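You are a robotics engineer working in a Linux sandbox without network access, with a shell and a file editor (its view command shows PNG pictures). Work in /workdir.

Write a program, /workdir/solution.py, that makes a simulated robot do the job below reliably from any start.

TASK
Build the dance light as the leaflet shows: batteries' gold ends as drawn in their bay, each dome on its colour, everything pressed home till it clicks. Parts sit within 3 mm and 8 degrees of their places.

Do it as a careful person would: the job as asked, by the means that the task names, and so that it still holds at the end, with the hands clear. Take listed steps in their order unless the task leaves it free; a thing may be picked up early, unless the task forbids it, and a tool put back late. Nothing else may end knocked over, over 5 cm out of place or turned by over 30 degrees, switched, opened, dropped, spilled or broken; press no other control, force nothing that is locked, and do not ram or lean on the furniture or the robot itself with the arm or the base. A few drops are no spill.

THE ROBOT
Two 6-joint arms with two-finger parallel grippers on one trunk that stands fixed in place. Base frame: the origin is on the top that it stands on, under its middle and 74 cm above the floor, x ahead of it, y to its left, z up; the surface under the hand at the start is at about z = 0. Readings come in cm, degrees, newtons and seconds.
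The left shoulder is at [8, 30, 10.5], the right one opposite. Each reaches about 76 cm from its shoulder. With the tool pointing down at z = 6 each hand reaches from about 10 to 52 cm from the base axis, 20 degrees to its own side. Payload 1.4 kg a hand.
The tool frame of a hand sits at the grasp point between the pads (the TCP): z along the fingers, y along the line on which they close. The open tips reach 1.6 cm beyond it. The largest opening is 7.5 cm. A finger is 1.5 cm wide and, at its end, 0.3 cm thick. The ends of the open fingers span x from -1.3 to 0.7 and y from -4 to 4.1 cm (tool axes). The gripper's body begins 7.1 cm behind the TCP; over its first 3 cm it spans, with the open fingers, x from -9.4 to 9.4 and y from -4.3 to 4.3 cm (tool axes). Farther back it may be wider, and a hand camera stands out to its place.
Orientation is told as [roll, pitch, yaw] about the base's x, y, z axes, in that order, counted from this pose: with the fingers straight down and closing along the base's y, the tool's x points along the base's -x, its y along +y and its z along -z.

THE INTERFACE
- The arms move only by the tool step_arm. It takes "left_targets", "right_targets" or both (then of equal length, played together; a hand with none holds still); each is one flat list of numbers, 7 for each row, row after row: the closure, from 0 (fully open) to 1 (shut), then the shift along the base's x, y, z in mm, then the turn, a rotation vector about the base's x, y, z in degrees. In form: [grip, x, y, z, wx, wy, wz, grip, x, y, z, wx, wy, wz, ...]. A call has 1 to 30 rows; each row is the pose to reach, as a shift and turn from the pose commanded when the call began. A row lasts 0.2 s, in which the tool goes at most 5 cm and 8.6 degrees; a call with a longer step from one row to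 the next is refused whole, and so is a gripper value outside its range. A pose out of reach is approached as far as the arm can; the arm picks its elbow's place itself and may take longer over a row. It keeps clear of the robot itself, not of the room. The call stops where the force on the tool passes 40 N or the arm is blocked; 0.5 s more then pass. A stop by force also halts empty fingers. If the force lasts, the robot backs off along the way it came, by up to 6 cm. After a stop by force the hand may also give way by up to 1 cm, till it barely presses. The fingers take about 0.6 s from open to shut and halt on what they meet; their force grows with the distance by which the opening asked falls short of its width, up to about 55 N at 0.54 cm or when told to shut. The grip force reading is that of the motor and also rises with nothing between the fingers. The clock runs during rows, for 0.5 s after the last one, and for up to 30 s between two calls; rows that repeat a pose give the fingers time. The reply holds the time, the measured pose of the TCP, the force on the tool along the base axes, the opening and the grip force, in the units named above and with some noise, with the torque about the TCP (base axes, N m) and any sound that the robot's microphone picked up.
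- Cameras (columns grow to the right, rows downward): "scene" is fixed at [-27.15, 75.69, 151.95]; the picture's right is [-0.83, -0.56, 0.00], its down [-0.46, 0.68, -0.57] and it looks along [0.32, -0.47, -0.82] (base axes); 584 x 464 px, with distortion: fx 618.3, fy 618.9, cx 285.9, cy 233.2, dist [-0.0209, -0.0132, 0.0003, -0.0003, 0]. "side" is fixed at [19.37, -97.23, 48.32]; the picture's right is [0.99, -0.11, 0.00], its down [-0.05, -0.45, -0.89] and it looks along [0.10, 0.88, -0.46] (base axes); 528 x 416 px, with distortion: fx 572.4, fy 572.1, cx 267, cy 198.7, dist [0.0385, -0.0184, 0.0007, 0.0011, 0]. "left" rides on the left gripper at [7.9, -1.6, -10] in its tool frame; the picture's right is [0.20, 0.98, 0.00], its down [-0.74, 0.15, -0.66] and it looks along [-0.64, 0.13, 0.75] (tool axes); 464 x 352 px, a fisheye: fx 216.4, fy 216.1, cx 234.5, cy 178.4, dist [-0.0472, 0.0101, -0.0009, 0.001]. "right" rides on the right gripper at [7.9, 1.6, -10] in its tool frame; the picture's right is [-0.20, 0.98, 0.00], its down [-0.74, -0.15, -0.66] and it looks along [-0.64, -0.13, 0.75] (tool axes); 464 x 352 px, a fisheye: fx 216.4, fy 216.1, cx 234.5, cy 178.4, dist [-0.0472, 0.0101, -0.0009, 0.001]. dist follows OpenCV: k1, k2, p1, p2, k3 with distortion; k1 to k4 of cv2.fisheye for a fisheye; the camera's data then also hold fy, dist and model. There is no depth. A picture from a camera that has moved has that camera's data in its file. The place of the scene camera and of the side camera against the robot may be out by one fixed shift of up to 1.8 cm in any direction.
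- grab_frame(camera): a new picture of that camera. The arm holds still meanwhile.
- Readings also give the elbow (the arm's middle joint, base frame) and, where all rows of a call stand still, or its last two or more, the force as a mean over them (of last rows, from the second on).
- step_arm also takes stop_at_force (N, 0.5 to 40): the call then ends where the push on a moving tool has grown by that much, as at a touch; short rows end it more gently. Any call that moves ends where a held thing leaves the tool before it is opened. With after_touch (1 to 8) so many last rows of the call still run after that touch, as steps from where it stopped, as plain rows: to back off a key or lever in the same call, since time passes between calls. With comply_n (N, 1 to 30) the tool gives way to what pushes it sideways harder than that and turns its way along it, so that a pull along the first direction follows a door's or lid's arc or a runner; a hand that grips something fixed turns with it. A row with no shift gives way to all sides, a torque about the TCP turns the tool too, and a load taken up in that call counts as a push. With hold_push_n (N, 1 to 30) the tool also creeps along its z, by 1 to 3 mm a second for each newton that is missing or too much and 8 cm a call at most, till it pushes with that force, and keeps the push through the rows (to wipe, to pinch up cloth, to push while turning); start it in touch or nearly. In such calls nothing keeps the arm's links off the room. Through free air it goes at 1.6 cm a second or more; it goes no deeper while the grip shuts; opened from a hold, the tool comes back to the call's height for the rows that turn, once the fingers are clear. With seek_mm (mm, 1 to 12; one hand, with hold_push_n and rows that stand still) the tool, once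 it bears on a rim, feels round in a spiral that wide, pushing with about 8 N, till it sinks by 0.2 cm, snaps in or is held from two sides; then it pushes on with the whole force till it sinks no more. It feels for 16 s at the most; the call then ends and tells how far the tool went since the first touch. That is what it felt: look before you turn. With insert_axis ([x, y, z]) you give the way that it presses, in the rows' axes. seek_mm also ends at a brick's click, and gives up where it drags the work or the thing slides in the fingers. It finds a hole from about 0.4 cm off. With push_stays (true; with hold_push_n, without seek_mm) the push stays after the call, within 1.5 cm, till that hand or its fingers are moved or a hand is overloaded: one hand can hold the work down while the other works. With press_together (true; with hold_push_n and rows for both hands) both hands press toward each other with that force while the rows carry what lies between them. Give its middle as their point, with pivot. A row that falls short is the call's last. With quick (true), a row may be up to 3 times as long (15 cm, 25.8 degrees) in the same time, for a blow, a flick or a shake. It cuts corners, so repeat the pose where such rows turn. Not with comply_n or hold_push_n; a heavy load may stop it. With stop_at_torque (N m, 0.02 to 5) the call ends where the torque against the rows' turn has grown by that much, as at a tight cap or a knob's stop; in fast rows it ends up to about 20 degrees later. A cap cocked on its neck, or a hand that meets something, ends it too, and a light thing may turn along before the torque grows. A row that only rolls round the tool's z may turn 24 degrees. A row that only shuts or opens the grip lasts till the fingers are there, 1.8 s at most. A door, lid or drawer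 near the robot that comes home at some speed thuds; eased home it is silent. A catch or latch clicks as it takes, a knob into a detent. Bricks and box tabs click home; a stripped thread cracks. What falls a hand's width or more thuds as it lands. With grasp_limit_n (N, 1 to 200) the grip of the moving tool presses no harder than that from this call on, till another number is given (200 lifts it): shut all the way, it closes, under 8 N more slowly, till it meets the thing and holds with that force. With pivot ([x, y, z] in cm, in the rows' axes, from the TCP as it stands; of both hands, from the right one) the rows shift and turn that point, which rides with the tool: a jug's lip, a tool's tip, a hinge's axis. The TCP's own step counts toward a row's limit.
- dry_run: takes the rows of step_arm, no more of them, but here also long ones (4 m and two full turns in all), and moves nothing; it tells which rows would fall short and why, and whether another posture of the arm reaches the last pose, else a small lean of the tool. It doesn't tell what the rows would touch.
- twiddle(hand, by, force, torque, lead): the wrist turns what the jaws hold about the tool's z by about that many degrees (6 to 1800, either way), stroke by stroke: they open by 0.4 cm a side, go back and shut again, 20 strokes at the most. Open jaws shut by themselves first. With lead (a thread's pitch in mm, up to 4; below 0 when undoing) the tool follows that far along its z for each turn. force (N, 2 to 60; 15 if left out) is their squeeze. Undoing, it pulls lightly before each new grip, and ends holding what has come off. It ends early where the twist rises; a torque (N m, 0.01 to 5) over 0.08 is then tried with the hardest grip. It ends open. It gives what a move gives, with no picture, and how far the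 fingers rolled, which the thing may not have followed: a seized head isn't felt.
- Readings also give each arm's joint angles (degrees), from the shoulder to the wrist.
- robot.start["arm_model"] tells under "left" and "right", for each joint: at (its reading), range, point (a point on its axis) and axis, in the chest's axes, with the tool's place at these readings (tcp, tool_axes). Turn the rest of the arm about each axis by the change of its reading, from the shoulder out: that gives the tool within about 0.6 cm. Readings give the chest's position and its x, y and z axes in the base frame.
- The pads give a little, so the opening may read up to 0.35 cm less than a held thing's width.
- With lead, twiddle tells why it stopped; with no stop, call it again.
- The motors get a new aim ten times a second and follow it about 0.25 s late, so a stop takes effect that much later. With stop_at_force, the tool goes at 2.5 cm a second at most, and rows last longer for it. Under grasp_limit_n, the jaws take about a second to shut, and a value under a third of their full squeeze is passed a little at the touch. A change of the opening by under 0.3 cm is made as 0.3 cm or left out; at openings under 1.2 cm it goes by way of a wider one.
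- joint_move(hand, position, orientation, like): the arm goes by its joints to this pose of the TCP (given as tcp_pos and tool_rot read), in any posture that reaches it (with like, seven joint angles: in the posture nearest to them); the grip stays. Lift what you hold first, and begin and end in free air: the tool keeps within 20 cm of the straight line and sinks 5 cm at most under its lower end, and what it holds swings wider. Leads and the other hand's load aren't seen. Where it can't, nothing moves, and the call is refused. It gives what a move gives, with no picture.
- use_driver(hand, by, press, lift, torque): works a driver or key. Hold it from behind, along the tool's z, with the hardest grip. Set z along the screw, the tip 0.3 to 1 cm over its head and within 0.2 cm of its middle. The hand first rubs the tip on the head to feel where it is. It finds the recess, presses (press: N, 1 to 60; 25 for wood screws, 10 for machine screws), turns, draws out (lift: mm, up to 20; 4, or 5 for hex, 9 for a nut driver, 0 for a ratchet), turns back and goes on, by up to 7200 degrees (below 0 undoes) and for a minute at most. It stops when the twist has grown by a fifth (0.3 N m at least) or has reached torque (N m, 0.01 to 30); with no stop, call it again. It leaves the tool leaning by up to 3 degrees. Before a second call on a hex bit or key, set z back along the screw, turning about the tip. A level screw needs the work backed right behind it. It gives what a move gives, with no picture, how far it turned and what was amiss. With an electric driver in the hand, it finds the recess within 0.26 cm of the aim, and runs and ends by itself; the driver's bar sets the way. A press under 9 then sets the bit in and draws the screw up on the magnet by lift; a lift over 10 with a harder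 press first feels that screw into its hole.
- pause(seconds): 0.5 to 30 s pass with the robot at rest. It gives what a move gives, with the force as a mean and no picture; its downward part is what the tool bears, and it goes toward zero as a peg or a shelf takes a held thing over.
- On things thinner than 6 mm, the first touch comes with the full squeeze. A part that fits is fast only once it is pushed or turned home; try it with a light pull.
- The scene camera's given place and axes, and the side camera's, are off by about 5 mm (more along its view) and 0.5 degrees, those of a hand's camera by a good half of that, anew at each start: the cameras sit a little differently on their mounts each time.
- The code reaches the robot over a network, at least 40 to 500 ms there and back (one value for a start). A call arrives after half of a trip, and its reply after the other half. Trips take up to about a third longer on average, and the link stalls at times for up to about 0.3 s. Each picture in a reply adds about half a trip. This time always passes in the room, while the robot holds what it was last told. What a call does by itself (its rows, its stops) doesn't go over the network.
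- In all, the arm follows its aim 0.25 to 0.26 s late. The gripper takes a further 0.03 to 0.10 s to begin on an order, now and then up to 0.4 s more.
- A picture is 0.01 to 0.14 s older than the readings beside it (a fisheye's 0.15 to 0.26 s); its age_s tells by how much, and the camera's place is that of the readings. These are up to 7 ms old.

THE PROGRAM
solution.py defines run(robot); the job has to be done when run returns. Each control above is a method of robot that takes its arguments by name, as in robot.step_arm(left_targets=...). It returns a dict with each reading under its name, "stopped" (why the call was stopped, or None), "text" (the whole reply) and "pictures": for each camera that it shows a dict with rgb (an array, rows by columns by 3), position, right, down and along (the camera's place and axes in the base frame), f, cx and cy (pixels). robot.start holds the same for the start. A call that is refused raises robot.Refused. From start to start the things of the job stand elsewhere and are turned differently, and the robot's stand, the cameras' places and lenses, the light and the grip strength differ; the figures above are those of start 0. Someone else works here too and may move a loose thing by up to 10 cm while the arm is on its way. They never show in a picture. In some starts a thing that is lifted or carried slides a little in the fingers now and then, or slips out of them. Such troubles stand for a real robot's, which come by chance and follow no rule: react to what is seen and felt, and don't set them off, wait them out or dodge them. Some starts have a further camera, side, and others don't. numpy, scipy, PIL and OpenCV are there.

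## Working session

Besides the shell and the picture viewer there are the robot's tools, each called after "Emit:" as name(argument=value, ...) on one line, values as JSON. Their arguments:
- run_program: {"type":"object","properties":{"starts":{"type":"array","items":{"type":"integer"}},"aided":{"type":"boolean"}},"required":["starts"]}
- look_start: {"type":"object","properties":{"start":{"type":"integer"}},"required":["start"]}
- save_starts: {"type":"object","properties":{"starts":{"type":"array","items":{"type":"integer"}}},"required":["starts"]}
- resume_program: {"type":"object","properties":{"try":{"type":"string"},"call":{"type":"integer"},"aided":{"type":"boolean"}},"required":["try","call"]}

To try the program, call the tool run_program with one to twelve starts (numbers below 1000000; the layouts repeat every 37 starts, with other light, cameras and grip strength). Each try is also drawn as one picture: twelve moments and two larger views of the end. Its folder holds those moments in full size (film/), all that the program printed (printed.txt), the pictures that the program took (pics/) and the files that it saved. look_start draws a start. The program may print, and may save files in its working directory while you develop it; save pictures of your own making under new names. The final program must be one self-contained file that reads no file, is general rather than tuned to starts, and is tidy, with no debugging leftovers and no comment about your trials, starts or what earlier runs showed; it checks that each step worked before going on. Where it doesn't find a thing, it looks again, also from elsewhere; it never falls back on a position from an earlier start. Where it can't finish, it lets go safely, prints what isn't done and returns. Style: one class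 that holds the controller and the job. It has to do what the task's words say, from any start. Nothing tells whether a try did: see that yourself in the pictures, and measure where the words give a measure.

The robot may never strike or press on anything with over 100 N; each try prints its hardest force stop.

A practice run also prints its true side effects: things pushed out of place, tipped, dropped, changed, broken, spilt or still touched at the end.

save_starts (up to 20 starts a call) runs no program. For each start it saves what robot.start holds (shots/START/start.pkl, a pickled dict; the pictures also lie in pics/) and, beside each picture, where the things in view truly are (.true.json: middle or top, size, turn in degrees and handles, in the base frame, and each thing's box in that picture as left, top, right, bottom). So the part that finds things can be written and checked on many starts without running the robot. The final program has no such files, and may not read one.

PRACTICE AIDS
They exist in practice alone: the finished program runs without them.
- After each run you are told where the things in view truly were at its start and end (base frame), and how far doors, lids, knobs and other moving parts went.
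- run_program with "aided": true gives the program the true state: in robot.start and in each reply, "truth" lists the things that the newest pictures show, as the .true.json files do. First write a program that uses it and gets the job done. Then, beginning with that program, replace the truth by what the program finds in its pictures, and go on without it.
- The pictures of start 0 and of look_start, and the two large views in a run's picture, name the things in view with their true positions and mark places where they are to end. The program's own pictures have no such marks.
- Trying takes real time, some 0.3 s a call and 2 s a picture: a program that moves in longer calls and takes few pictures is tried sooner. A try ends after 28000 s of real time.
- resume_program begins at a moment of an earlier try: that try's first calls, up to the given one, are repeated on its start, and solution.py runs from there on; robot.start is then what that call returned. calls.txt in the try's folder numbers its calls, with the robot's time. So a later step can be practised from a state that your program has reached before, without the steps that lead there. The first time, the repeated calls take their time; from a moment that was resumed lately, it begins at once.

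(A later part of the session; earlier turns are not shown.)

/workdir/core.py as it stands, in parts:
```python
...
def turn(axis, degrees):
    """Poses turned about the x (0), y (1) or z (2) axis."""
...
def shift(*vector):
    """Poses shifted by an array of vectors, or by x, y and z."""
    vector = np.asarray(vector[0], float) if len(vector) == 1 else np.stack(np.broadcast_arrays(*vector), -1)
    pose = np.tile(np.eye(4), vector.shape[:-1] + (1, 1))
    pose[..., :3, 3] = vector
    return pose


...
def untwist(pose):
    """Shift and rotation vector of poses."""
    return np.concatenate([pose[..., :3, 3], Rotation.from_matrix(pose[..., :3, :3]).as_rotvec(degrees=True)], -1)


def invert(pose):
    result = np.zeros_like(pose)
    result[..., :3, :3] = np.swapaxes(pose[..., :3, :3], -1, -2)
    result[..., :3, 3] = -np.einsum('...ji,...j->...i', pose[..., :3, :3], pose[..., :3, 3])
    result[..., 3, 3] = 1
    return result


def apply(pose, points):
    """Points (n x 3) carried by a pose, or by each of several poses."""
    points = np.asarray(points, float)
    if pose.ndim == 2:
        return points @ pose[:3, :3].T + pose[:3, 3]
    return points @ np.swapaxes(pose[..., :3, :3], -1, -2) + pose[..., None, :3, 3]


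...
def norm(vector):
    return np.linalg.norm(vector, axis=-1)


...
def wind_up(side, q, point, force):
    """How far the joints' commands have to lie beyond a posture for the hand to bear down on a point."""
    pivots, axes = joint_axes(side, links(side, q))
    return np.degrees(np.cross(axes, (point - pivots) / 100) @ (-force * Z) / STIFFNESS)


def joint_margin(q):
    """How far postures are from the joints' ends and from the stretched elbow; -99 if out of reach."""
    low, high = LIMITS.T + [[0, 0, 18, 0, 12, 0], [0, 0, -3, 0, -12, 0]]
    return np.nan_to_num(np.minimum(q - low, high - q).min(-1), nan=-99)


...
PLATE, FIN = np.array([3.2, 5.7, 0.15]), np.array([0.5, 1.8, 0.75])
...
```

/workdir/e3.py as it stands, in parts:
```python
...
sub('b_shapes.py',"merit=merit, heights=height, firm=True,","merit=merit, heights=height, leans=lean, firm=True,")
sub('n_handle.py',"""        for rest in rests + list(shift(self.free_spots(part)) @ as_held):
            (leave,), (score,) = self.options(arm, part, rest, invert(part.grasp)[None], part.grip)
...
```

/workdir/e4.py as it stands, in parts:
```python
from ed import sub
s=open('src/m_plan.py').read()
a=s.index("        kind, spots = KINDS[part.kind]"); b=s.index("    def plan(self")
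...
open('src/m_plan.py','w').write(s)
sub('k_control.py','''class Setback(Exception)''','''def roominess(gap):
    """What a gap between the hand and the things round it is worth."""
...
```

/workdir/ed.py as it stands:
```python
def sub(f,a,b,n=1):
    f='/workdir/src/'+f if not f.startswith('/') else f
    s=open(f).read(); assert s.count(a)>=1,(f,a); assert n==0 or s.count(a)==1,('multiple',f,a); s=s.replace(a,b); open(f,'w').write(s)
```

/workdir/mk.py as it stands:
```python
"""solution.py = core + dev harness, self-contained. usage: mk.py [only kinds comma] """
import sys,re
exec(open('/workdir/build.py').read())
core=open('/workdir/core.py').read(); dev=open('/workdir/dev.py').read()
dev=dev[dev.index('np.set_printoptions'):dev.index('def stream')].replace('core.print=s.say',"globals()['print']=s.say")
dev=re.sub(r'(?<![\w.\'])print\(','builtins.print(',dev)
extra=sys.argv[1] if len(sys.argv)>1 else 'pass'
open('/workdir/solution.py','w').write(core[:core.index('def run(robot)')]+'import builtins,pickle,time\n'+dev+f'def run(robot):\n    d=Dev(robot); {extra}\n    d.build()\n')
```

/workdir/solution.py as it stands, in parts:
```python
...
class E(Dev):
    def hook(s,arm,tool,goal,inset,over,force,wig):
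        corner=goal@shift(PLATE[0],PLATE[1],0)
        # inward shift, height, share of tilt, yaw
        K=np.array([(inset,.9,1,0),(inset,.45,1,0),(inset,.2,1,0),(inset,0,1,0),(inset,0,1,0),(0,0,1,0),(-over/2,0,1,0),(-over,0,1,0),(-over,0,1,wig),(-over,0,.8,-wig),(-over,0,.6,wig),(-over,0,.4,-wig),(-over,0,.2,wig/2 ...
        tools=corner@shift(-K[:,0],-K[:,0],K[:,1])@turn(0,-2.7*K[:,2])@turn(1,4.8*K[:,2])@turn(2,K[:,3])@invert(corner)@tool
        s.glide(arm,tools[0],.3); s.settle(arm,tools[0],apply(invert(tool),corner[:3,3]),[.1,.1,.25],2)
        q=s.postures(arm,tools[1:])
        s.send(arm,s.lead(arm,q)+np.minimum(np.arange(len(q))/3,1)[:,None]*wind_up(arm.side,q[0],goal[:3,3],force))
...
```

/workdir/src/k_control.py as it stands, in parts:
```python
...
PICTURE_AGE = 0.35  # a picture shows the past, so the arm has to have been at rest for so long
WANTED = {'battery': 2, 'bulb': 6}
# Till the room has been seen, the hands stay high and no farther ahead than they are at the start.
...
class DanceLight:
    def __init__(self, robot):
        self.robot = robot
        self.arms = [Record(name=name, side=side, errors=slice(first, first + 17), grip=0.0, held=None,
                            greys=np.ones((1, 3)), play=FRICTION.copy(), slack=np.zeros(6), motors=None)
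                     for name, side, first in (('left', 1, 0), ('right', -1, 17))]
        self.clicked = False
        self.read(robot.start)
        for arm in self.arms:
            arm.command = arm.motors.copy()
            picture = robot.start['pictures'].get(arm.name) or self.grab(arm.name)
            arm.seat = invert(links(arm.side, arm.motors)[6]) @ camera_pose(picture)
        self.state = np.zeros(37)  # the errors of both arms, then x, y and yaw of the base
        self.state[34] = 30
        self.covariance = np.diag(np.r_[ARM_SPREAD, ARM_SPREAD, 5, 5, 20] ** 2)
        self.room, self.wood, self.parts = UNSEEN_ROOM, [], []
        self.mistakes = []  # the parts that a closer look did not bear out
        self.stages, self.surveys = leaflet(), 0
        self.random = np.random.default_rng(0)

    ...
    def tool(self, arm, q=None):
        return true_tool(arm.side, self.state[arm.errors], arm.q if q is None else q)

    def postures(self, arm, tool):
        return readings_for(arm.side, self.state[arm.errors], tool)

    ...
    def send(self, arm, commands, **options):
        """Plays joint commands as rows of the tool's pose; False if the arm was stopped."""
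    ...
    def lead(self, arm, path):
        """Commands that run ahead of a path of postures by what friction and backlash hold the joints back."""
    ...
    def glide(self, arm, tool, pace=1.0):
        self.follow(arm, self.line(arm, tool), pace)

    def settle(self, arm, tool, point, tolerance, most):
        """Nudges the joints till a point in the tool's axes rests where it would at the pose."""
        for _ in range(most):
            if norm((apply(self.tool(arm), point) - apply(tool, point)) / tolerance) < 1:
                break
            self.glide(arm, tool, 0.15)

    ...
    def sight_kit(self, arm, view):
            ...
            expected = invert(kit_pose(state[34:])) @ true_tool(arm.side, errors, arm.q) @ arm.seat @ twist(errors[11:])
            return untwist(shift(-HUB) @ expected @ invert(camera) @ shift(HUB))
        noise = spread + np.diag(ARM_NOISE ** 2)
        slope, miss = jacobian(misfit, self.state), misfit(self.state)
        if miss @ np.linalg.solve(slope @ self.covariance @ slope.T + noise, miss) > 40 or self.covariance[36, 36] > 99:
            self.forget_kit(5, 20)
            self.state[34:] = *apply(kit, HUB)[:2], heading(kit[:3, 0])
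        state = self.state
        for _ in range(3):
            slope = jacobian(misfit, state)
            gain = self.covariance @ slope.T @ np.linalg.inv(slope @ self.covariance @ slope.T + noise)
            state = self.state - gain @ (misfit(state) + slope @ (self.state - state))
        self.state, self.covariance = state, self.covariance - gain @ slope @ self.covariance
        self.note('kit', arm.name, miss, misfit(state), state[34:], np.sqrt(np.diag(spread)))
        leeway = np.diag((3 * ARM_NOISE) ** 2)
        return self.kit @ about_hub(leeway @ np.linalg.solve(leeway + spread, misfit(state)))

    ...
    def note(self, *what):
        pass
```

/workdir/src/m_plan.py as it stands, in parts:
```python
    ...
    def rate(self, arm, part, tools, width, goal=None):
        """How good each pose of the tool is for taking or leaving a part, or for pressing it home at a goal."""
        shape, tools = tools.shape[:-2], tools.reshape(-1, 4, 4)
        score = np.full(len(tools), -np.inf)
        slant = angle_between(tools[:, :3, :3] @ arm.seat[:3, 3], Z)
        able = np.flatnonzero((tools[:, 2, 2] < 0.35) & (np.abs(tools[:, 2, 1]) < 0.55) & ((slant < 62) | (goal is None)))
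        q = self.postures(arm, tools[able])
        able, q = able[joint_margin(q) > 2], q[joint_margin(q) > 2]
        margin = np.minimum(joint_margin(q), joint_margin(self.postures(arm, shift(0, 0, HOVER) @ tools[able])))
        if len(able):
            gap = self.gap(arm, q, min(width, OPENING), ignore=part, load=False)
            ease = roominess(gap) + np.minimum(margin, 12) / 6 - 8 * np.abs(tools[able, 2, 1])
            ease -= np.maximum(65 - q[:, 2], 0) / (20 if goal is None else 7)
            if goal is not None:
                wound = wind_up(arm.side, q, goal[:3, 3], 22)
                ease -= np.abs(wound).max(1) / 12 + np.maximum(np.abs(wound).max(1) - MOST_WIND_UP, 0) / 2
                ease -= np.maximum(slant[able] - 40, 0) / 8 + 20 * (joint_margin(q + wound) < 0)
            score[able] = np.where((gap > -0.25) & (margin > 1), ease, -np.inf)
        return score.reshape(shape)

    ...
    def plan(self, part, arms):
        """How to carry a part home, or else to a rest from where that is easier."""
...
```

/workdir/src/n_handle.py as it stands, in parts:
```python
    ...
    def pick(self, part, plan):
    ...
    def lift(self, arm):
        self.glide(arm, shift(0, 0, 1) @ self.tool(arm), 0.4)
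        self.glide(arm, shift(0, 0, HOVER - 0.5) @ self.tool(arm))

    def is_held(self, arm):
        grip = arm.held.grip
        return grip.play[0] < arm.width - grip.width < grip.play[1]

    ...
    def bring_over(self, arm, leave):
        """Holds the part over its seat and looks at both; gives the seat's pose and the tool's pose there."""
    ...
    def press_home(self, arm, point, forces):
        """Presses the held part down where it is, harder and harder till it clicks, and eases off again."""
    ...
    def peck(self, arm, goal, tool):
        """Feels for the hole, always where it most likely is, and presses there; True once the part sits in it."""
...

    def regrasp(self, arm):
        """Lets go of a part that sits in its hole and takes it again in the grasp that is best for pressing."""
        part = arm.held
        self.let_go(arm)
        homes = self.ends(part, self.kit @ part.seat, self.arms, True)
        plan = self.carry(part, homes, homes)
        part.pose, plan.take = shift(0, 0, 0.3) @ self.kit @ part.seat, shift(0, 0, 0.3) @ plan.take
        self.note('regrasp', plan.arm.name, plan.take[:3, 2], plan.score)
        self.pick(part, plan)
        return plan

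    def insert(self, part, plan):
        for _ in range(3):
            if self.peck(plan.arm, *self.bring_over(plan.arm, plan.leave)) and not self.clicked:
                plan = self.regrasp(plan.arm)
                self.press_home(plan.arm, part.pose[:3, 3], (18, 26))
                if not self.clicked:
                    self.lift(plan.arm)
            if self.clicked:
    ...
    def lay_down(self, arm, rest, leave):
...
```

```bash
cd /workdir && cat ed.py && python3 - <<'EOF'
from ed import sub
sub('n_handle.py','''    def regrasp(self, arm):''','''    def hook(self, arm, goal, tool):
        """Sets the cover into its close recess with one corner first, then presses; True once it has clicked."""
        inset, height, tilt, yaw = HOOKING.T
        self.clicked = False
        for count, (x, y) in enumerate(2 * [(1, 1), (-1, -1), (1, -1), (-1, 1)]):
            corner, steep = goal @ shift(PLATE * [x, y, 0]), 1 + 0.3 * (count > 3)
            tools = (corner @ shift(-x * inset, -y * inset, height) @ turn(0, -2.7 * y * steep * tilt)
                     @ turn(1, 4.8 * x * steep * tilt) @ turn(2, yaw) @ invert(corner) @ tool)
            q = self.postures(arm, tools[1:])
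            if not joint_margin(q).min() > -1 or not self.is_held(arm):
                continue
            self.glide(arm, tools[0], 0.3)
            self.settle(arm, tools[0], apply(invert(tool), corner[:3, 3]), [0.1, 0.1, 0.25], 2)
            load = np.minimum(np.arange(len(q)) / 3, 1)[:, None] * wind_up(arm.side, q[0], goal[:3, 3], 4)
            self.send(arm, self.lead(arm, q) + load)
            self.note('hook', count, untwist(invert(goal) @ self.tool(arm) @ invert(tool) @ goal), arm.force)
            self.press_home(arm, goal[:3, 3], (18, 25))
            if self.clicked:
                return True
            self.glide(arm, shift(0, 0, 1.2) @ self.tool(arm), 0.4)
        return False

    def regrasp(self, arm):''')
sub('n_handle.py','''        for _ in range(3):
            if self.peck(plan.arm, *self.bring_over(plan.arm, plan.leave)) and not self.clicked:''','''        feel = self.hook if part.kind == 'cover' else self.peck
        for _ in range(3):
            if feel(plan.arm, *self.bring_over(plan.arm, plan.leave)) and not self.clicked:''')
sub('k_control.py','''WANTED = {''','''# The way of the cover's low corner: how far it is from its place, its height, the share of the tilt, and the yaw.
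HOOKING = np.array([(0.3, 0.9, 1, 0), (0.3, 0.45, 1, 0), (0.3, 0.2, 1, 0), (0.3, 0, 1, 0), (0.3, 0, 1, 0), (0, 0, 1, 0),
                    (-0.25, 0, 1, 0), (-0.5, 0, 1, 0), (-0.5, 0, 1, 1.5), (-0.5, 0, 0.8, -1.5), (-0.5, 0, 0.6, 1.5),
                    (-0.5, 0, 0.4, -1.5), (-0.5, 0, 0.2, 0.8), (-0.5, 0, 0, -0.8), (-0.5, 0, 0, 1.5), (-0.5, 0, 0, 0),
                    (-0.5, 0, 0, -1.5), (-0.25, 0, 0, 0), (0, 0, 0, 0), (0, 0, 0, 0)])
WANTED = {''')
# failures
sub('k_control.py','''        self.stages, self.surveys''','''        self.failures = []  # the poses of the tool at which taking or pressing a part went wrong
        self.stages, self.surveys''')
sub('m_plan.py','''            if goal is not None:
                wound''','''            for failure in self.failures:
                ease -= 1.5 * np.exp(-(norm((tools[able] - failure)[:, :3].reshape(-1, 12) * np.tile([4, 4, 4, 0.6], 3))) ** 2 / 2)
            if goal is not None:
                wound''')
sub('n_handle.py','''            self.pick(part, plan)
            self.lift(plan.arm)
            if plan.rest is None:
                return self.insert(part, plan)
            self.lay_down(plan.arm, plan.rest, plan.leave)
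''','''            try:
                self.pick(part, plan)
                self.lift(plan.arm)
                if plan.rest is None:
                    return self.insert(part, plan)
                self.lay_down(plan.arm, plan.rest, plan.leave)
            except Setback:
                self.failures += [plan.take, plan.leave]
                raise
''')
EOF
python3 mk.py && cat mon.sh; pgrep -af mon.sh; free -m
```

```text
def sub(f,a,b,n=1):
    f='/workdir/src/'+f if not f.startswith('/') else f
    s=open(f).read(); assert s.count(a)>=1,(f,a); assert n==0 or s.count(a)==1,('multiple',f,a); s=s.replace(a,b); open(f,'w').write(s)
while true; do echo "$(date +%T) $(free -m | awk '/Mem/{print $3,$7}') $(ps -eo rss,cputimes,comm | awk '/python/{printf "%d:%d ",$1/1024,$2}')" >> /workdir/mon.log; sleep 120; done
6009 bash mon.sh
               total        used        free      shared  buff/cache   available
Mem:            3984         260        3818          13          59        3723
Swap:              0           0           0
```

Emit:
run_program(starts=[10,26,27,34,3,4,6,9,11,12,13,14])

```text
start 10: the program ran to its end; ended at 3374 s after 1564 calls; force stops 0; side effects: none; picture: runs/031_start10/film.png
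truly, at the start (base frame, cm): dance light base middle [24.4, -8.2, 2.6], turned 174.0 degrees; battery middle [25.5, 18.2, 2.1], turned -90.0 degrees; battery middle [25.5, 12.6, 2.1], turned -90.0 degrees; battery cover middle [28.0, 26.0, 1.7], turned -90.0 degrees; led bulb middle [44.3, 30.1, 1.5], turned -118.0 degrees; led bulb middle [36.1, 26.5, 1.5], turned 140.0 degrees; led bulb middle [42.8, 27.2, 1.5], turned -96.0 degrees; led bulb middle [40.1, 10.4, 1.5], turned 148.0 degrees; led bulb middle [35.9, 18.3, 1.5], turned 87.0 degrees; led bulb middle [49.2, 18.6, 1.5], turned -15.0 degrees; red dome middle [35.6, -46.9, 1.4], turned -147.0 degrees; orange dome middle [16.8, -27.2, 1.4], turned 134.0 degrees; yellow dome middle [34.1, -22.6, 1.9], turned 123.0 degrees; green dome middle [19.7, -40.5, 1.4], turned 8.0 degrees; blue dome middle [30.3, -19.6, 1.4], turned 123.0 degrees; purple dome middle [24.0, -24.7, 2.2], turned -178.0 degrees
truly, at the end (base frame, cm): dance light base middle [24.4, -8.2, 2.6], turned 174.0 degrees; battery middle [32.8, -6.5, 2.1], turned 173.0 degrees; battery cover middle [32.5, -9.0, 4.5], turned 173.0 degrees; led bulb middle [26.8, -8.4, 5.3], turned 40.0 degrees; red dome middle [16.5, -7.3, 5.8], turned -173.0 degrees; orange dome middle [18.6, -12.1, 5.8], turned -129.0 degrees; yellow dome middle [23.7, -12.6, 5.8], turned -19.0 degrees; green dome middle [26.8, -8.4, 5.8], turned -146.0 degrees; blue dome middle [24.7, -3.7, 5.8], turned 9.0 degrees; purple dome middle [19.5, -3.1, 5.8], turned -93.0 degrees; speed wheel middle [14.8, -1.5, 4.9], turned -143.0 degrees; ball spindle middle [21.6, -7.9, 7.9], turned 54.0 degrees; mirror ball middle [21.6, -7.9, 15.4], turned 72.0 degrees; light dome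 board middle [35.5, -34.0, 1.1], turned -90.0 degrees; white t-shirt middle [47.2, 47.0, 4.1], its own corners (two of the hem, then the upper outer ends) [[47.6, 55.0, 0.5], [49.5, 47.0, 0.5], [37.1, 45.3, 0.5], [54.3, 52.8, 0.7]], the middle of its top edge [41.2, 38.5, 0.6], 16% lying open; washing basket middle [46.0, 47.7, 4.5], turned 180.0 degrees
[311] Setback: the bulb did not click home
[478] Setback: the bulb did not click home
[792] Setback: the bulb did not click home
[1424] Setback: the ball is not where it was seen
[1564] The dance light is built.

start 26: the program ran to its end; ended at 5414 s after 2509 calls; force stops 0; side effects: none; picture: runs/031_start26/film.png
truly, at the start (base frame, cm): dance light base middle [19.9, 9.3, 2.6], turned -177.0 degrees; battery middle [20.5, 33.2, 2.1], turned -90.0 degrees; battery middle [20.5, 27.6, 2.1], turned -90.0 degrees; battery cover middle [22.1, 46.5, 1.5], turned -92.0 degrees; led bulb middle [26.1, 28.2, 1.5], turned 111.0 degrees; led bulb middle [46.0, 43.3, 0.8], turned -59.0 degrees; led bulb middle [39.1, 23.0, 0.7], turned -130.0 degrees; led bulb middle [36.5, 40.7, 1.5], turned -134.0 degrees; led bulb middle [30.1, 40.3, 1.5], turned -139.0 degrees; led bulb middle [30.5, 26.5, 1.5], turned -114.0 degrees; red dome middle [33.1, -28.8, 2.2], turned -123.0 degrees; orange dome middle [14.2, -12.6, 1.4], turned 5.0 degrees; yellow dome middle [27.9, -12.3, 2.2], turned 93.0 degrees; green dome middle [19.1, -12.3, 2.2], turned -29.0 degrees; blue dome middle [39.4, -22.8, 2.2], turned -150.0 degrees; purple dome middle [13.4, -25.4, 1.4], turned 105.0 degrees
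truly, at the end (base frame, cm): dance light base middle [19.8, 9.3, 2.6], turned -177.0 degrees; battery middle [28.0, 7.2, 2.1], turned -178.0 degrees; battery middle [27.8, 12.2, 2.1], turned -178.0 degrees; battery cover middle [27.9, 9.7, 4.5], turned 3.0 degrees; led bulb middle [22.2, 9.4, 5.3], turned -68.0 degrees; led bulb middle [14.7, 4.6, 5.3], turned -159.0 degrees; led bulb middle [11.8, 8.9, 5.3], turned -124.0 degrees; led bulb middle [19.4, 13.8, 5.3], turned 48.0 degrees; led bulb middle [14.2, 13.6, 5.3], turned 114.0 degrees; led bulb middle [19.8, 4.8, 5.3], turned -48.0 degrees; red dome middle [11.8, 8.9, 5.8], turned 16.0 degrees; orange dome middle [14.7, 4.6, 5.8], turned 141.0 degrees; yellow dome middle [19.8, 4.8, 5.8], turned -34.0 degrees; green dome middle [33.6, -14.2, 2.5], turned 72.0 degrees; blue dome middle [19.4, 13.8, 5.8], turned 73.0 degrees; purple dome middle [14.2, 13.6, 5.8], turned -146.0 degrees
[191] Setback: the fingers missed the battery
[206] Setback: the battery is not where it was seen
[265] Setback: the fingers missed the battery
[286] Setback: the fingers missed the battery
[2509] Not done: green dome, knob, spindle, ball

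start 27: the program ran to its end; ended at 3588 s after 1776 calls; force stops 0; side effects: none; picture: runs/031_start27/film.png
truly, at the start (base frame, cm): dance light base middle [20.5, 9.2, 2.6], turned 168.0 degrees; battery middle [20.5, 33.2, 2.1], turned -90.0 degrees; battery middle [22.0, 48.9, 1.3], turned -18.0 degrees; battery cover middle [23.0, 41.0, 1.7], turned -90.0 degrees; led bulb middle [18.4, 23.5, 0.9], turned -47.0 degrees; led bulb middle [37.3, 40.2, 1.5], turned 131.0 degrees; led bulb middle [33.5, 47.6, 0.7], turned 105.0 degrees; led bulb middle [26.8, 31.9, 1.5], turned 82.0 degrees; led bulb middle [28.9, 28.6, 1.5], turned 105.0 degrees; led bulb middle [44.5, 35.8, 1.5], turned 110.0 degrees; red dome middle [31.1, -12.8, 2.2], turned 93.0 degrees; orange dome middle [13.0, -15.2, 1.4], turned 71.0 degrees; yellow dome middle [31.7, -28.9, 2.2], turned -131.0 degrees; green dome middle [23.2, -26.5, 2.2], turned -129.0 degrees; blue dome middle [28.9, -2.0, 1.4], turned -9.0 degrees; purple dome middle [25.1, -18.1, 2.2], turned 31.0 degrees
truly, at the end (base frame, cm): dance light base middle [19.9, 8.7, 2.6], turned 169.0 degrees; battery middle [28.3, 9.6, 2.1], turned 167.0 degrees; battery middle [27.3, 4.6, 2.1], turned 168.0 degrees; battery cover middle [27.8, 7.1, 4.5], turned 168.0 degrees; led bulb middle [27.2, 34.4, 1.5], turned -59.0 degrees; led bulb middle [18.8, 4.3, 5.3], turned 50.0 degrees; led bulb middle [22.2, 8.2, 5.3], turned 118.0 degrees; led bulb middle [15.4, 14.2, 5.3], turned 146.0 degrees; led bulb middle [20.5, 13.2, 5.3], turned 105.0 degrees; led bulb middle [9.6, 43.4, 0.7], turned -57.0 degrees; red dome middle [31.0, -12.8, 2.2], turned 93.0 degrees; orange dome middle [13.0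, -15.2, 1.4], turned 71.0 degrees; yellow dome middle [31.7, -28.9, 2.2], turned -131.0 degrees; green dome middle [23.2, -26.5, 2.2], turned -129.0 degrees; blue dome middle [28.7, -2.5, 1.4], turned -11.0 degrees; purple dome middle [25.1, -18.1, 2.2], turned 31.0 degrees
[241] Setback: the fingers missed the bulb
[572] Setback: the bulb did not click home
[956] Setback: the bulb did not click home
[982] Setback: no clear way for the left arm
[1776] Not done: bulb, bulb, red dome, orange dome, yellow dome, green dome, blue dome, purple dome, knob, spindle, b

start 34: the program ran to its end; ended at 3483 s after 1226 calls; force stops 0; side effects: none; picture: runs/031_start34/film.png
truly, at the start (base frame, cm): dance light base middle [23.8, 12.6, 2.6], turned -71.0 degrees; battery middle [25.5, 38.2, 2.1], turned -90.0 degrees; battery middle [25.5, 32.6, 2.1], turned -90.0 degrees; battery cover middle [28.0, 46.0, 1.7], turned -90.0 degrees; led bulb middle [43.1, 30.0, 1.5], turned -43.0 degrees; led bulb middle [30.2, 33.0, 1.5], turned 96.0 degrees; led bulb middle [38.1, 41.2, 1.5], turned 32.0 degrees; led bulb middle [42.0, 42.9, 1.5], turned -156.0 degrees; led bulb middle [48.6, 31.3, 1.5], turned 95.0 degrees; led bulb middle [48.6, 35.1, 1.5], turned 144.0 degrees; red dome middle [44.0, -24.2, 2.2], turned -31.0 degrees; orange dome middle [17.2, -21.5, 1.4], turned -37.0 degrees; yellow dome middle [33.4, -27.9, 1.4], turned -95.0 degrees; green dome middle [9.1, -12.3, 1.4], turned -178.0 degrees; blue dome middle [34.5, -6.7, 2.2], turned -41.0 degrees; purple dome middle [25.0, -10.3, 2.2], turned 105.0 degrees
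truly, at the end (base frame, cm): dance light base middle [25.2, 11.7, 2.6], turned -68.0 degrees; battery middle [24.4, 20.1, 2.1], turned -67.0 degrees; battery middle [19.7, 18.2, 2.1], turned -68.0 degrees; battery cover middle [22.1, 19.1, 4.5], turned -67.0 degrees; led bulb middle [23.8, -2.9, 1.9], turned -97.0 degrees; led bulb middle [21.1, 9.7, 5.3], turned -97.0 degrees; led bulb middle [28.2, 4.3, 5.3], turned -141.0 degrees; led bulb middle [31.4, 8.4, 5.3], turned 72.0 degrees; led bulb middle [24.3, 13.9, 5.3], turned -177.0 degrees; led bulb middle [29.4, 13.2, 5.3], turned 77.0 degrees; red dome middle [44.1, -24.3, 2.2], turned -31.0 degrees; orange dome middle [17.2, -21.5, 1.4], turned -37.0 degrees; yellow dome middle [33.4, -27.9, 1.4], turned -95.0 degrees; green dome middle [9.1, -12.3, 1.4], turned -178.0 degrees; blue dome middle [34.6, -6.8, 2.2], turned -41.0 degrees; purple dome middle [25.1, -10.3, 2.2], turned 105.0 degrees
[301] Setback: the bulb is no longer under the hand
[309] Setback: the bulb is not where it was seen
[389] Setback: the fingers missed the bulb
[838] Setback: the bulb did not click home
[1226] Not done: bulb, red dome, orange dome, yellow dome, green dome, blue dome, purple dome, knob, spindle, ball

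start 3: the program ran to its end; ended at 2404 s after 1146 calls; force stops 0; side effects: none; picture: runs/031_start3/film.png
truly, at the start (base frame, cm): dance light base middle [34.6, 15.4, 2.6], turned -170.0 degrees; battery middle [25.5, 38.2, 2.1], turned -90.0 degrees; battery middle [25.5, 32.6, 2.1], turned -90.0 degrees; battery cover middle [28.0, 46.0, 1.7], turned -90.0 degrees; led bulb middle [37.9, 44.1, 1.5], turned 177.0 degrees; led bulb middle [31.1, 30.1, 1.5], turned -99.0 degrees; led bulb middle [41.2, 37.0, 1.5], turned -38.0 degrees; led bulb middle [43.9, 30.2, 1.5], turned -98.0 degrees; led bulb middle [42.2, 43.3, 1.5], turned 98.0 degrees; led bulb middle [34.0, 33.3, 1.5], turned 107.0 degrees; red dome middle [36.0, -17.9, 2.2], turned -58.0 degrees; orange dome middle [30.2, -15.6, 2.2], turned -88.0 degrees; yellow dome middle [32.2, -23.9, 2.2], turned 2.0 degrees; green dome middle [21.6, -19.5, 2.2], turned 35.0 degrees; blue dome middle [46.5, -20.4, 2.2], turned -11.0 degrees; purple dome middle [16.6, -13.5, 1.4], turned -173.0 degrees
truly, at the end (base frame, cm): dance light base middle [34.6, 15.4, 2.6], turned -170.0 degrees; battery middle [43.0, 14.3, 2.1], turned -171.0 degrees; battery middle [42.2, 19.3, 2.1], turned -171.0 degrees; battery cover middle [42.6, 16.8, 4.5], turned -170.0 degrees; led bulb middle [26.8, 14.1, 5.3], turned -134.0 degrees; led bulb middle [30.1, 10.1, 5.3], turned -157.0 degrees; led bulb middle [37.0, 15.8, 5.3], turned -64.0 degrees; led bulb middle [28.6, 19.0, 5.3], turned 58.0 degrees; led bulb middle [35.2, 10.9, 5.3], turned -130.0 degrees; led bulb middle [33.7, 19.8, 5.3], turned 117.0 degrees; red dome middle [26.8, 14.1, 5.8], turned -148.0 degrees; orange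 dome middle [30.1, 10.1, 5.8], turned -119.0 degrees; yellow dome middle [35.2, 10.9, 5.8], turned 3.0 degrees; green dome middle [37.0, 15.8, 5.8], turned 86.0 degrees; blue dome middle [33.7, 19.8, 5.8], turned 85.0 degrees; purple dome middle [28.6, 19.0, 5.8], turned 58.0 degrees
[556] Setback: the bulb did not click home
[1000] Setback: the fingers missed the knob
[1026] Setback: the fingers missed the knob
[1146] The dance light is built.

start 4: the program ran to its end; ended at 3012 s after 1270 calls; force stops 0; side effects: none; picture: runs/031_start4/film.png
truly, at the start (base frame, cm): dance light base middle [22.8, -8.0, 2.6], turned 50.0 degrees; battery middle [22.2, 17.5, 2.1], turned 108.0 degrees; battery middle [25.5, 12.6, 2.1], turned -90.0 degrees; battery cover middle [27.3, 29.4, 1.7], turned -113.0 degrees; led bulb middle [50.9, 13.4, 0.7], turned 21.0 degrees; led bulb middle [31.0, 21.2, 1.5], turned 142.0 degrees; led bulb middle [43.0, 14.3, 1.5], turned 151.0 degrees; led bulb middle [49.2, 23.0, 1.5], turned 176.0 degrees; led bulb middle [47.0, 32.3, 0.7], turned 24.0 degrees; led bulb middle [36.6, 6.0, 0.7], turned 76.0 degrees; red dome middle [33.0, -32.0, 2.2], turned -35.0 degrees; orange dome middle [14.8, -39.7, 1.4], turned -62.0 degrees; yellow dome middle [35.6, -40.0, 2.2], turned 17.0 degrees; green dome middle [25.4, -33.9, 2.2], turned -126.0 degrees; blue dome middle [29.0, -47.6, 1.4], turned -131.0 degrees; purple dome middle [15.6, -32.8, 1.4], turned 168.0 degrees
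truly, at the end (base frame, cm): dance light base middle [22.8, -8.0, 2.6], turned 49.0 degrees; battery middle [15.6, -12.5, 2.1], turned 49.0 degrees; battery middle [19.5, -15.8, 2.1], turned 50.0 degrees; battery cover middle [17.6, -14.1, 4.5], turned 50.0 degrees; led bulb middle [22.9, -0.9, 5.3], turned -19.0 degrees; led bulb middle [19.5, -4.9, 5.3], turned 52.0 degrees; red dome middle [28.0, -1.9, 5.8], turned -89.0 degrees; orange dome middle [22.9, -0.9, 5.8], turned 51.0 degrees; yellow dome middle [19.5, -4.9, 5.8], turned 99.0 degrees; green dome middle [21.3, -9.8, 5.8], turned -99.0 degrees; blue dome middle [26.4, -10.7, 5.8], turned -124.0 degrees; purple dome middle [29.8, -6.8, 5.8], turned -65.0 degrees; speed wheel middle [33.8, -3.8, 4.9], turned -97.0 degrees; ball spindle middle [24.6, -5.8, 7.9], turned 115.0 degrees; mirror ball middle [24.6, -5.8, 15.4], turned -25.0 degrees; white t-shirt middle [47.2, 47.0, 4.1], its own corners (two of the hem, then the upper outer ends) [[47.6, 55.0, 0.5], [49.5, 47.0, 0.5], [37.1, 45.3, 0.5], [54.3, 52.8, 0.7]], the middle of its top edge [41.2, 38.5, 0.6], 16% lying open
[277] Setback: the fingers missed the bulb
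[727] Setback: the dome is not where it was seen
[766] Setback: the dome is not where it was seen
[858] Setback: the fingers missed the dome
[1270] The dance light is built.

start 6: the program ran to its end; ended at 2208 s after 1010 calls; force stops 0; side effects: none; picture: runs/031_start6/film.png
truly, at the start (base frame, cm): dance light base middle [28.8, 8.8, 2.6], turned -91.0 degrees; battery middle [20.5, 33.2, 2.1], turned -90.0 degrees; battery middle [20.5, 27.6, 2.1], turned -90.0 degrees; battery cover middle [23.0, 41.0, 1.7], turned -90.0 degrees; led bulb middle [32.7, 27.7, 1.5], turned -152.0 degrees; led bulb middle [49.7, 30.5, 0.7], turned 163.0 degrees; led bulb middle [25.2, 25.7, 1.5], turned -157.0 degrees; led bulb middle [36.1, 40.5, 1.5], turned 162.0 degrees; led bulb middle [39.3, 26.1, 1.5], turned -98.0 degrees; led bulb middle [43.4, 36.7, 1.5], turned -84.0 degrees; red dome middle [28.6, -20.5, 2.2], turned -87.0 degrees; orange dome middle [24.1, -22.1, 2.2], turned 3.0 degrees; yellow dome middle [34.7, -29.2, 2.2], turned -163.0 degrees; green dome middle [25.7, -14.7, 2.2], turned -51.0 degrees; blue dome middle [16.0, -3.1, 1.4], turned 149.0 degrees; purple dome middle [13.5, -17.7, 1.4], turned 125.0 degrees
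truly, at the end (base frame, cm): dance light base middle [28.8, 8.8, 2.6], turned -91.0 degrees; battery middle [26.5, 17.0, 2.1], turned -92.0 degrees; battery middle [31.5, 16.8, 2.1], turned -91.0 degrees; battery cover middle [29.0, 16.9, 4.5], turned -92.0 degrees; led bulb middle [33.2, 3.3, 5.3], turned -95.0 degrees; led bulb middle [28.9, 11.2, 5.3], turned 139.0 degrees; led bulb middle [33.3, 8.5, 5.3], turned 49.0 degrees; led bulb middle [24.2, 3.5, 5.3], turned -135.0 degrees; led bulb middle [24.3, 8.7, 5.3], turned -165.0 degrees; led bulb middle [28.6, 0.8, 5.3], turned -40.0 degrees; red dome middle [28.6, 0.8, 5.8], turned -34.0 degrees; orange dome middle [33.2, 3.3, 5.8], turned 143.0 degrees; yellow dome middle [33.3, 8.5, 5.8], turned 15.0 degrees; green dome middle [28.9, 11.2, 5.8], turned 95.0 degrees; blue dome middle [24.3, 8.7, 5.8], turned -166.0 degrees; purple dome middle [24.2, 3.5, 5.8], turned 32.0 degrees
[373] Setback: the fingers missed the bulb
[395] Setback: the fingers missed the bulb
[717] Setback: there is no way to take the dome
[1010] The dance light is built.

start 9: the program ran to its end; ended at 1672 s after 810 calls; force stops 0; side effects: none; picture: runs/031_start9/film.png
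truly, at the start (base frame, cm): dance light base middle [31.0, 7.9, 2.6], turned 126.0 degrees; battery middle [25.5, 33.2, 2.1], turned -90.0 degrees; battery middle [25.5, 27.6, 2.1], turned -90.0 degrees; battery cover middle [28.0, 41.0, 1.7], turned -90.0 degrees; led bulb middle [51.7, 23.3, 0.7], turned 10.0 degrees; led bulb middle [46.8, 25.3, 1.5], turned -124.0 degrees; led bulb middle [41.1, 46.7, 0.7], turned -85.0 degrees; led bulb middle [35.7, 44.0, 1.5], turned 158.0 degrees; led bulb middle [38.7, 26.7, 1.5], turned 42.0 degrees; led bulb middle [33.1, 29.7, 1.5], turned -177.0 degrees; red dome middle [32.6, -14.5, 2.2], turned -67.0 degrees; orange dome middle [15.4, -16.9, 1.4], turned -176.0 degrees; yellow dome middle [46.2, -25.1, 2.2], turned 152.0 degrees; green dome middle [23.5, -10.2, 2.2], turned 67.0 degrees; blue dome middle [55.2, -39.4, 1.4], turned -56.0 degrees; purple dome middle [18.0, -24.2, 1.4], turned 66.0 degrees
truly, at the end (base frame, cm): dance light base middle [31.0, 7.9, 2.6], turned 126.0 degrees; battery middle [37.7, 2.7, 2.1], turned 125.0 degrees; battery middle [33.6, -0.2, 2.1], turned 125.0 degrees; battery cover middle [35.7, 1.3, 4.5], turned 125.0 degrees; led bulb middle [31.5, 14.9, 5.3], turned 173.0 degrees; led bulb middle [26.3, 14.4, 5.3], turned -158.0 degrees; led bulb middle [41.0, 50.3, 0.7], turned 93.0 degrees; led bulb middle [32.4, 5.9, 5.3], turned 49.0 degrees; led bulb middle [24.2, 9.6, 5.3], turned 145.0 degrees; led bulb middle [27.2, 5.4, 5.3], turned -143.0 degrees; red dome middle [32.6, -14.5, 2.2], turned -67.0 degrees; orange dome middle [15.4, -16.9, 1.4], turned -176.0 degrees; yellow dome middle [46.2, -25.1, 2.2], turned 152.0 degrees; green dome middle [23.5, -10.2, 2.2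], turned 67.0 degrees; blue dome middle [55.2, -39.4, 1.4], turned -56.0 degrees; purple dome middle [18.0, -24.2, 1.4], turned 66.0 degrees
[119] Setback: the battery is not where it was seen
[408] Setback: the fingers missed the bulb
[417] Setback: the bulb is not where it was seen
[537] Setback: no bulb is to be found
[810] Not done: bulb, red dome, orange dome, yellow dome, green dome, blue dome, purple dome, knob, spindle, ball

start 11: the program ran to its end; ended at 1883 s after 811 calls; force stops 0; side effects: none; picture: runs/031_start11/film.png
truly, at the start (base frame, cm): dance light base middle [28.8, 8.8, 2.6], turned -156.0 degrees; battery middle [20.5, 33.2, 2.1], turned -90.0 degrees; battery middle [20.5, 27.6, 2.1], turned -90.0 degrees; battery cover middle [21.7, 43.3, 1.7], turned -103.0 degrees; led bulb middle [45.8, 26.6, 0.7], turned -28.0 degrees; led bulb middle [43.2, 29.5, 1.5], turned 175.0 degrees; led bulb middle [44.5, 46.7, 0.7], turned 40.0 degrees; led bulb middle [25.5, 29.2, 1.5], turned -115.0 degrees; led bulb middle [37.4, 24.8, 1.5], turned -37.0 degrees; led bulb middle [40.6, 49.0, 0.7], turned -104.0 degrees; red dome middle [25.7, -22.3, 2.2], turned 69.0 degrees; orange dome middle [11.5, -10.1, 1.4], turned -89.0 degrees; yellow dome middle [30.1, -29.1, 2.2], turned 155.0 degrees; green dome middle [18.5, -10.9, 2.2], turned -177.0 degrees; blue dome middle [44.2, -27.0, 2.2], turned 28.0 degrees; purple dome middle [19.9, -23.3, 2.2], turned -106.0 degrees
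truly, at the end (base frame, cm): dance light base middle [28.8, 8.8, 2.6], turned -156.0 degrees; battery middle [37.2, 9.7, 2.1], turned -156.0 degrees; battery middle [35.2, 14.4, 2.1], turned -157.0 degrees; battery cover middle [36.2, 12.0, 4.5], turned -156.0 degrees; led bulb middle [30.4, 4.6, 5.3], turned -16.0 degrees; led bulb middle [26.8, 12.8, 5.3], turned 60.0 degrees; led bulb middle [44.5, 46.7, 0.7], turned 40.0 degrees; led bulb middle [22.0, 10.7, 5.3], turned 62.0 degrees; led bulb middle [40.6, 49.0, 0.7], turned -104.0 degrees; red dome middle [25.7, -22.3, 2.2], turned 69.0 degrees; orange dome middle [11.5, -10.1, 1.4], turned -89.0 degrees; yellow dome middle [30.1, -29.1, 2.2], turned 155.0 degrees; green dome middle [18.5, -10.9, 2.2], turned -177.0 degrees; blue dome middle [44.2, -27.0, 2.2], turned 28.0 degrees; purple dome middle [19.9, -23.3, 2.2], turned -106.0 degrees; ball spindle middle [33.0, -19.0, 4.7], turned -90.0 degrees
[441] Setback: there is no way to take the bulb
[573] Setback: there is no way to take the bulb
[617] Setback: there is no way to take the bulb
[657] Setback: there is no way to take the bulb
[811] Not done: bulb, bulb, red dome, orange dome, yellow dome, green dome, blue dome, purple dome, knob, spindle, b

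start 12: the program ran to its end; ended at 2049 s after 797 calls; force stops 0; side effects: none; picture: runs/031_start12/film.png
truly, at the start (base frame, cm): dance light base middle [25.9, 2.4, 2.6], turned -100.0 degrees; battery middle [25.5, 28.2, 2.1], turned -90.0 degrees; battery middle [28.1, 22.8, 2.1], turned -3.0 degrees; battery cover middle [28.0, 36.0, 1.7], turned -90.0 degrees; led bulb middle [48.3, 32.7, 1.5], turned -90.0 degrees; led bulb middle [42.6, 24.0, 1.5], turned -88.0 degrees; led bulb middle [49.0, 20.0, 1.5], turned -145.0 degrees; led bulb middle [35.8, 34.1, 1.5], turned 176.0 degrees; led bulb middle [49.3, 24.1, 1.5], turned 120.0 degrees; led bulb middle [34.7, 26.6, 1.5], turned -135.0 degrees; red dome middle [36.1, -16.4, 2.2], turned -21.0 degrees; orange dome middle [18.2, -15.0, 1.4], turned -115.0 degrees; yellow dome middle [45.0, -31.9, 2.2], turned 157.0 degrees; green dome middle [23.3, -18.5, 2.2], turned 50.0 degrees; blue dome middle [36.6, -32.0, 2.2], turned -50.0 degrees; purple dome middle [28.2, -30.6, 2.2], turned 82.0 degrees
truly, at the end (base frame, cm): dance light base middle [25.9, 2.4, 2.6], turned -100.0 degrees; battery middle [29.8, 9.9, 2.1], turned -101.0 degrees; battery middle [24.8, 10.8, 2.1], turned -100.0 degrees; battery cover middle [27.3, 10.3, 4.5], turned -100.0 degrees; led bulb middle [29.4, -3.7, 5.3], turned -37.0 degrees; led bulb middle [42.4, 23.9, 1.5], turned -166.0 degrees; led bulb middle [30.3, 1.4, 5.3], turned -129.0 degrees; led bulb middle [26.3, 4.7, 5.3], turned 37.0 degrees; led bulb middle [21.5, 3.0, 5.3], turned 61.0 degrees; led bulb middle [24.5, -5.5, 5.3], turned -91.0 degrees; red dome middle [36.2, -16.5, 2.2], turned -51.0 degrees; orange dome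 middle [18.2, -15.0, 1.4], turned -115.0 degrees; yellow dome middle [45.0, -31.8, 2.2], turned 127.0 degrees; green dome middle [23.4, -18.5, 2.2], turned 20.0 degrees; blue dome middle [36.6, -32.1, 2.2], turned -80.0 degrees; purple dome middle [28.3, -30.4, 2.2], turned 53.0 degrees
[183] Setback: the bulb is no longer under the hand
[197] Setback: the bulb is not where it was seen
[272] Setback: the bulb is not where it was seen
[553] Setback: the bulb did not click home
[797] Not done: bulb, red dome, orange dome, yellow dome, green dome, blue dome, purple dome, knob, spindle, ball

start 13: the program ran to its end; ended at 3120 s after 1386 calls; force stops 0; side effects: lamp ball is still touched; picture: runs/031_start13/film.png
truly, at the start (base frame, cm): dance light base middle [22.0, 0.6, 2.6], turned 10.0 degrees; battery middle [25.5, 28.2, 2.1], turned -90.0 degrees; battery middle [25.5, 22.6, 2.1], turned -90.0 degrees; battery cover middle [26.8, 38.2, 1.7], turned -162.0 degrees; led bulb middle [51.6, 23.3, 0.7], turned 17.0 degrees; led bulb middle [44.6, 28.1, 1.5], turned -156.0 degrees; led bulb middle [32.9, 23.0, 1.5], turned -104.0 degrees; led bulb middle [43.9, 33.3, 1.5], turned 180.0 degrees; led bulb middle [41.7, 39.3, 1.5], turned 39.0 degrees; led bulb middle [31.3, 29.1, 1.5], turned 84.0 degrees; red dome middle [29.6, -32.6, 2.2], turned 54.0 degrees; orange dome middle [23.9, -14.9, 2.2], turned -67.0 degrees; yellow dome middle [38.0, -33.1, 2.2], turned -23.0 degrees; green dome middle [16.0, -17.2, 1.4], turned 109.0 degrees; blue dome middle [34.2, -17.9, 2.2], turned 4.0 degrees; purple dome middle [16.4, -22.9, 1.4], turned 1.0 degrees
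truly, at the end (base frame, cm): dance light base middle [22.0, 0.6, 2.6], turned 10.0 degrees; battery middle [13.6, 1.8, 2.1], turned 10.0 degrees; battery middle [14.5, -3.2, 2.1], turned 10.0 degrees; battery cover middle [14.0, -0.7, 4.5], turned -170.0 degrees; led bulb middle [29.9, 1.9, 5.3], turned 31.0 degrees; led bulb middle [21.5, 5.1, 5.3], turned 83.0 degrees; led bulb middle [28.1, -2.9, 5.3], turned -169.0 degrees; led bulb middle [26.6, 6.0, 5.3], turned 68.0 degrees; led bulb middle [23.0, -3.8, 5.5], turned 99.0 degrees; led bulb middle [19.7, 0.2, 5.3], turned -92.0 degrees; red dome middle [29.9, 1.9, 5.8], turned -33.0 degrees; orange dome middle [26.6, 6.0, 5.8], turned 30.0 degrees; yellow dome middle [21.5, 5.1, 5.8], turned -8.0 degrees; green dome middle [19.7, 0.2, 5.8], turned 120.0 degrees; blue dome middle [23.0, -3.8, 5.8], turned -49.0 degrees; purple dome middle [28.1, -2.9, 5.8], turned -56.0 degrees
[1119] Setback: the ball is not where it was seen
[1156] Setback: no ball is to be found
[1196] Setback: no ball is to be found
[1233] Setback: no ball is to be found
[1386] Not done: ball

start 14: the program ran to its end; ended at 2578 s after 1024 calls; force stops 0; side effects: none; picture: runs/031_start14/film.png
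truly, at the start (base frame, cm): dance light base middle [33.5, -8.6, 2.6], turned -9.0 degrees; battery middle [25.5, 18.2, 2.1], turned -90.0 degrees; battery middle [25.5, 12.6, 2.1], turned -90.0 degrees; battery cover middle [28.0, 26.0, 1.7], turned -90.0 degrees; led bulb middle [47.4, 28.0, 1.5], turned -98.0 degrees; led bulb middle [48.4, 10.4, 1.5], turned -89.0 degrees; led bulb middle [37.1, 31.6, 0.7], turned 73.0 degrees; led bulb middle [36.4, 9.7, 1.5], turned 35.0 degrees; led bulb middle [39.4, 11.6, 1.5], turned 108.0 degrees; led bulb middle [35.8, 17.6, 1.5], turned 113.0 degrees; red dome middle [37.0, -43.7, 2.2], turned -65.0 degrees; orange dome middle [17.9, -41.7, 1.4], turned -34.0 degrees; yellow dome middle [52.6, -39.1, 1.4], turned 0.0 degrees; green dome middle [14.9, -23.6, 1.4], turned 84.0 degrees; blue dome middle [35.6, -23.9, 2.2], turned -72.0 degrees; purple dome middle [29.1, -35.6, 2.2], turned -32.0 degrees
truly, at the end (base frame, cm): dance light base middle [33.4, -8.5, 2.6], turned -9.0 degrees; battery middle [25.8, -4.8, 2.1], turned -9.0 degrees; battery cover middle [25.4, -7.3, 4.5], turned 172.0 degrees; led bulb middle [34.3, -4.1, 5.3], turned 65.0 degrees; led bulb middle [48.5, 10.4, 1.5], turned -90.0 degrees; led bulb middle [37.1, 31.6, 0.7], turned 73.0 degrees; led bulb middle [31.0, -8.2, 5.3], turned 110.0 degrees; led bulb middle [32.9, -13.0, 5.3], turned -83.0 degrees; led bulb middle [38.1, -13.8, 5.3], turned -83.0 degrees; red dome middle [36.5, -45.9, 2.2], turned -81.0 degrees; orange dome middle [17.9, -41.7, 1.4], turned -34.0 degrees; yellow dome middle [52.6, -39.1, 1.4], turned 0.0 degrees; green dome middle [14.9, -23.6, 1.4], turned 84.0 degrees; blue dome middle [36.6, -26.0, 2.2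], turned -75.0 degrees; purple dome middle [29.3, -37.3, 2.2], turned -36.0 degrees; speed wheel middle [44.1, -39.5, 1.7], turned -25.0 degrees
[475] Setback: the bulb did not click home
[476] Setback: no clear way for the left arm
[477] Setback: no clear way for the left arm
[478] Setback: no clear way for the left arm
[1024] Not done: bulb, bulb, red dome, orange dome, yellow dome, green dome, blue dome, purple dome, knob, spindle, b
```

```bash
cd /workdir; tail -3 mon.log | cut -c1-200
for s in 10 26 27 34 3 4 6 9 11 12 13 14; do echo "== $s: $(grep -c hook runs/031_start$s/log.txt) hooks"; grep Setback runs/031_start$s/log.txt | sed 's/ [0-9]*s\] Setback://; s/^\[//' | awk '{n=$1; $1=""; if ($0==p) printf ",%s",n; else printf "\n %s: %s",$0,n; p=$0}' | tr '\n' ';' | sed 's/  the / /g'; echo; done
```

```text
20:59:48 496 3488 15:402 15:34 181:1578 
21:01:48 346 3638 15:404 15:34 
21:03:48 352 3632 15:405 
== 10: 1 hooks
; bulb did not click home: 311,478,792; ball is not where it was seen: 1424; fingers missed the ball: 1486
== 26: 1 hooks
; fingers missed the battery: 191; battery is not where it was seen: 206; fingers missed the battery: 265,286; battery is not where it was seen: 330;  no clear way for the left arm: 436; fingers missed the cover: 459;  no clear way for the left arm: 690; bulb is no longer under the hand: 794; bulb did not click home: 1104;  no clear way for the left arm: 1184,1211; bulb did not click home: 1430; dome is not where it was seen: 1555; fingers missed the dome: 1715; dome is not where it was seen: 1757,1808; fingers missed the dome: 1886; dome is not where it was seen: 2098;  no dome is to be found: 2220; dome is not where it was seen: 2263;  no dome is to be found: 2299; dome is not where it was seen: 2341;  no dome is to be found: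 2377; dome is not where it was seen: 2421,2467,2505
== 27: 1 hooks
; fingers missed the bulb: 241; bulb did not click home: 572,956;  no clear way for the left arm: 982,1008; bulb is not where it was seen: 1026; bulb did not click home: 1314; fingers missed the bulb: 1345;  no clear way for the left arm: 1388; bulb did not click home: 1612; bulb is no longer under the hand: 1659,1670;  no clear way for the left arm: 1737,1764
== 34: 1 hooks
; bulb is no longer under the hand: 301; bulb is not where it was seen: 309; fingers missed the bulb: 389; bulb did not click home: 838; bulb is not where it was seen: 856; bulb is no longer under the hand: 902; bulb is not where it was seen: 910;  no bulb is to be found: 1024,1061; bulb is not where it was seen: 1114; bulb is no longer under the hand: 1164,1178,1191,1207,1222
== 3: 1 hooks
; bulb did not click home: 556; fingers missed the knob: 1000,1026
== 4: 1 hooks
; fingers missed the bulb: 277; dome is not where it was seen: 727,766; fingers missed the dome: 858,883
== 6: 1 hooks
; fingers missed the bulb: 373,395;  there is no way to take the dome: 717
== 9: 1 hooks
; battery is not where it was seen: 119; fingers missed the bulb: 408; bulb is not where it was seen: 417;  no bulb is to be found: 537,571,616,650,692,728,770,806
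== 11: 1 hooks
;  there is no way to take the bulb: 441,573,617,657,704,746,790,799,807
== 12: 1 hooks
; bulb is no longer under the hand: 183; bulb is not where it was seen: 197,272; bulb did not click home: 553;  there is no way to take the bulb: 735,743,752,760,768,776,785,793
== 13: 1 hooks
; ball is not where it was seen: 1119;  no ball is to be found: 1156,1196,1233,1274,1310,1347,1382
== 14: 1 hooks
; bulb did not click home: 475;  no clear way for the left arm: 476,477,478,479; bulb did not click home: 803;  there is no way to take the bulb: 953,962,973,982,992,1000,1009,1019
```

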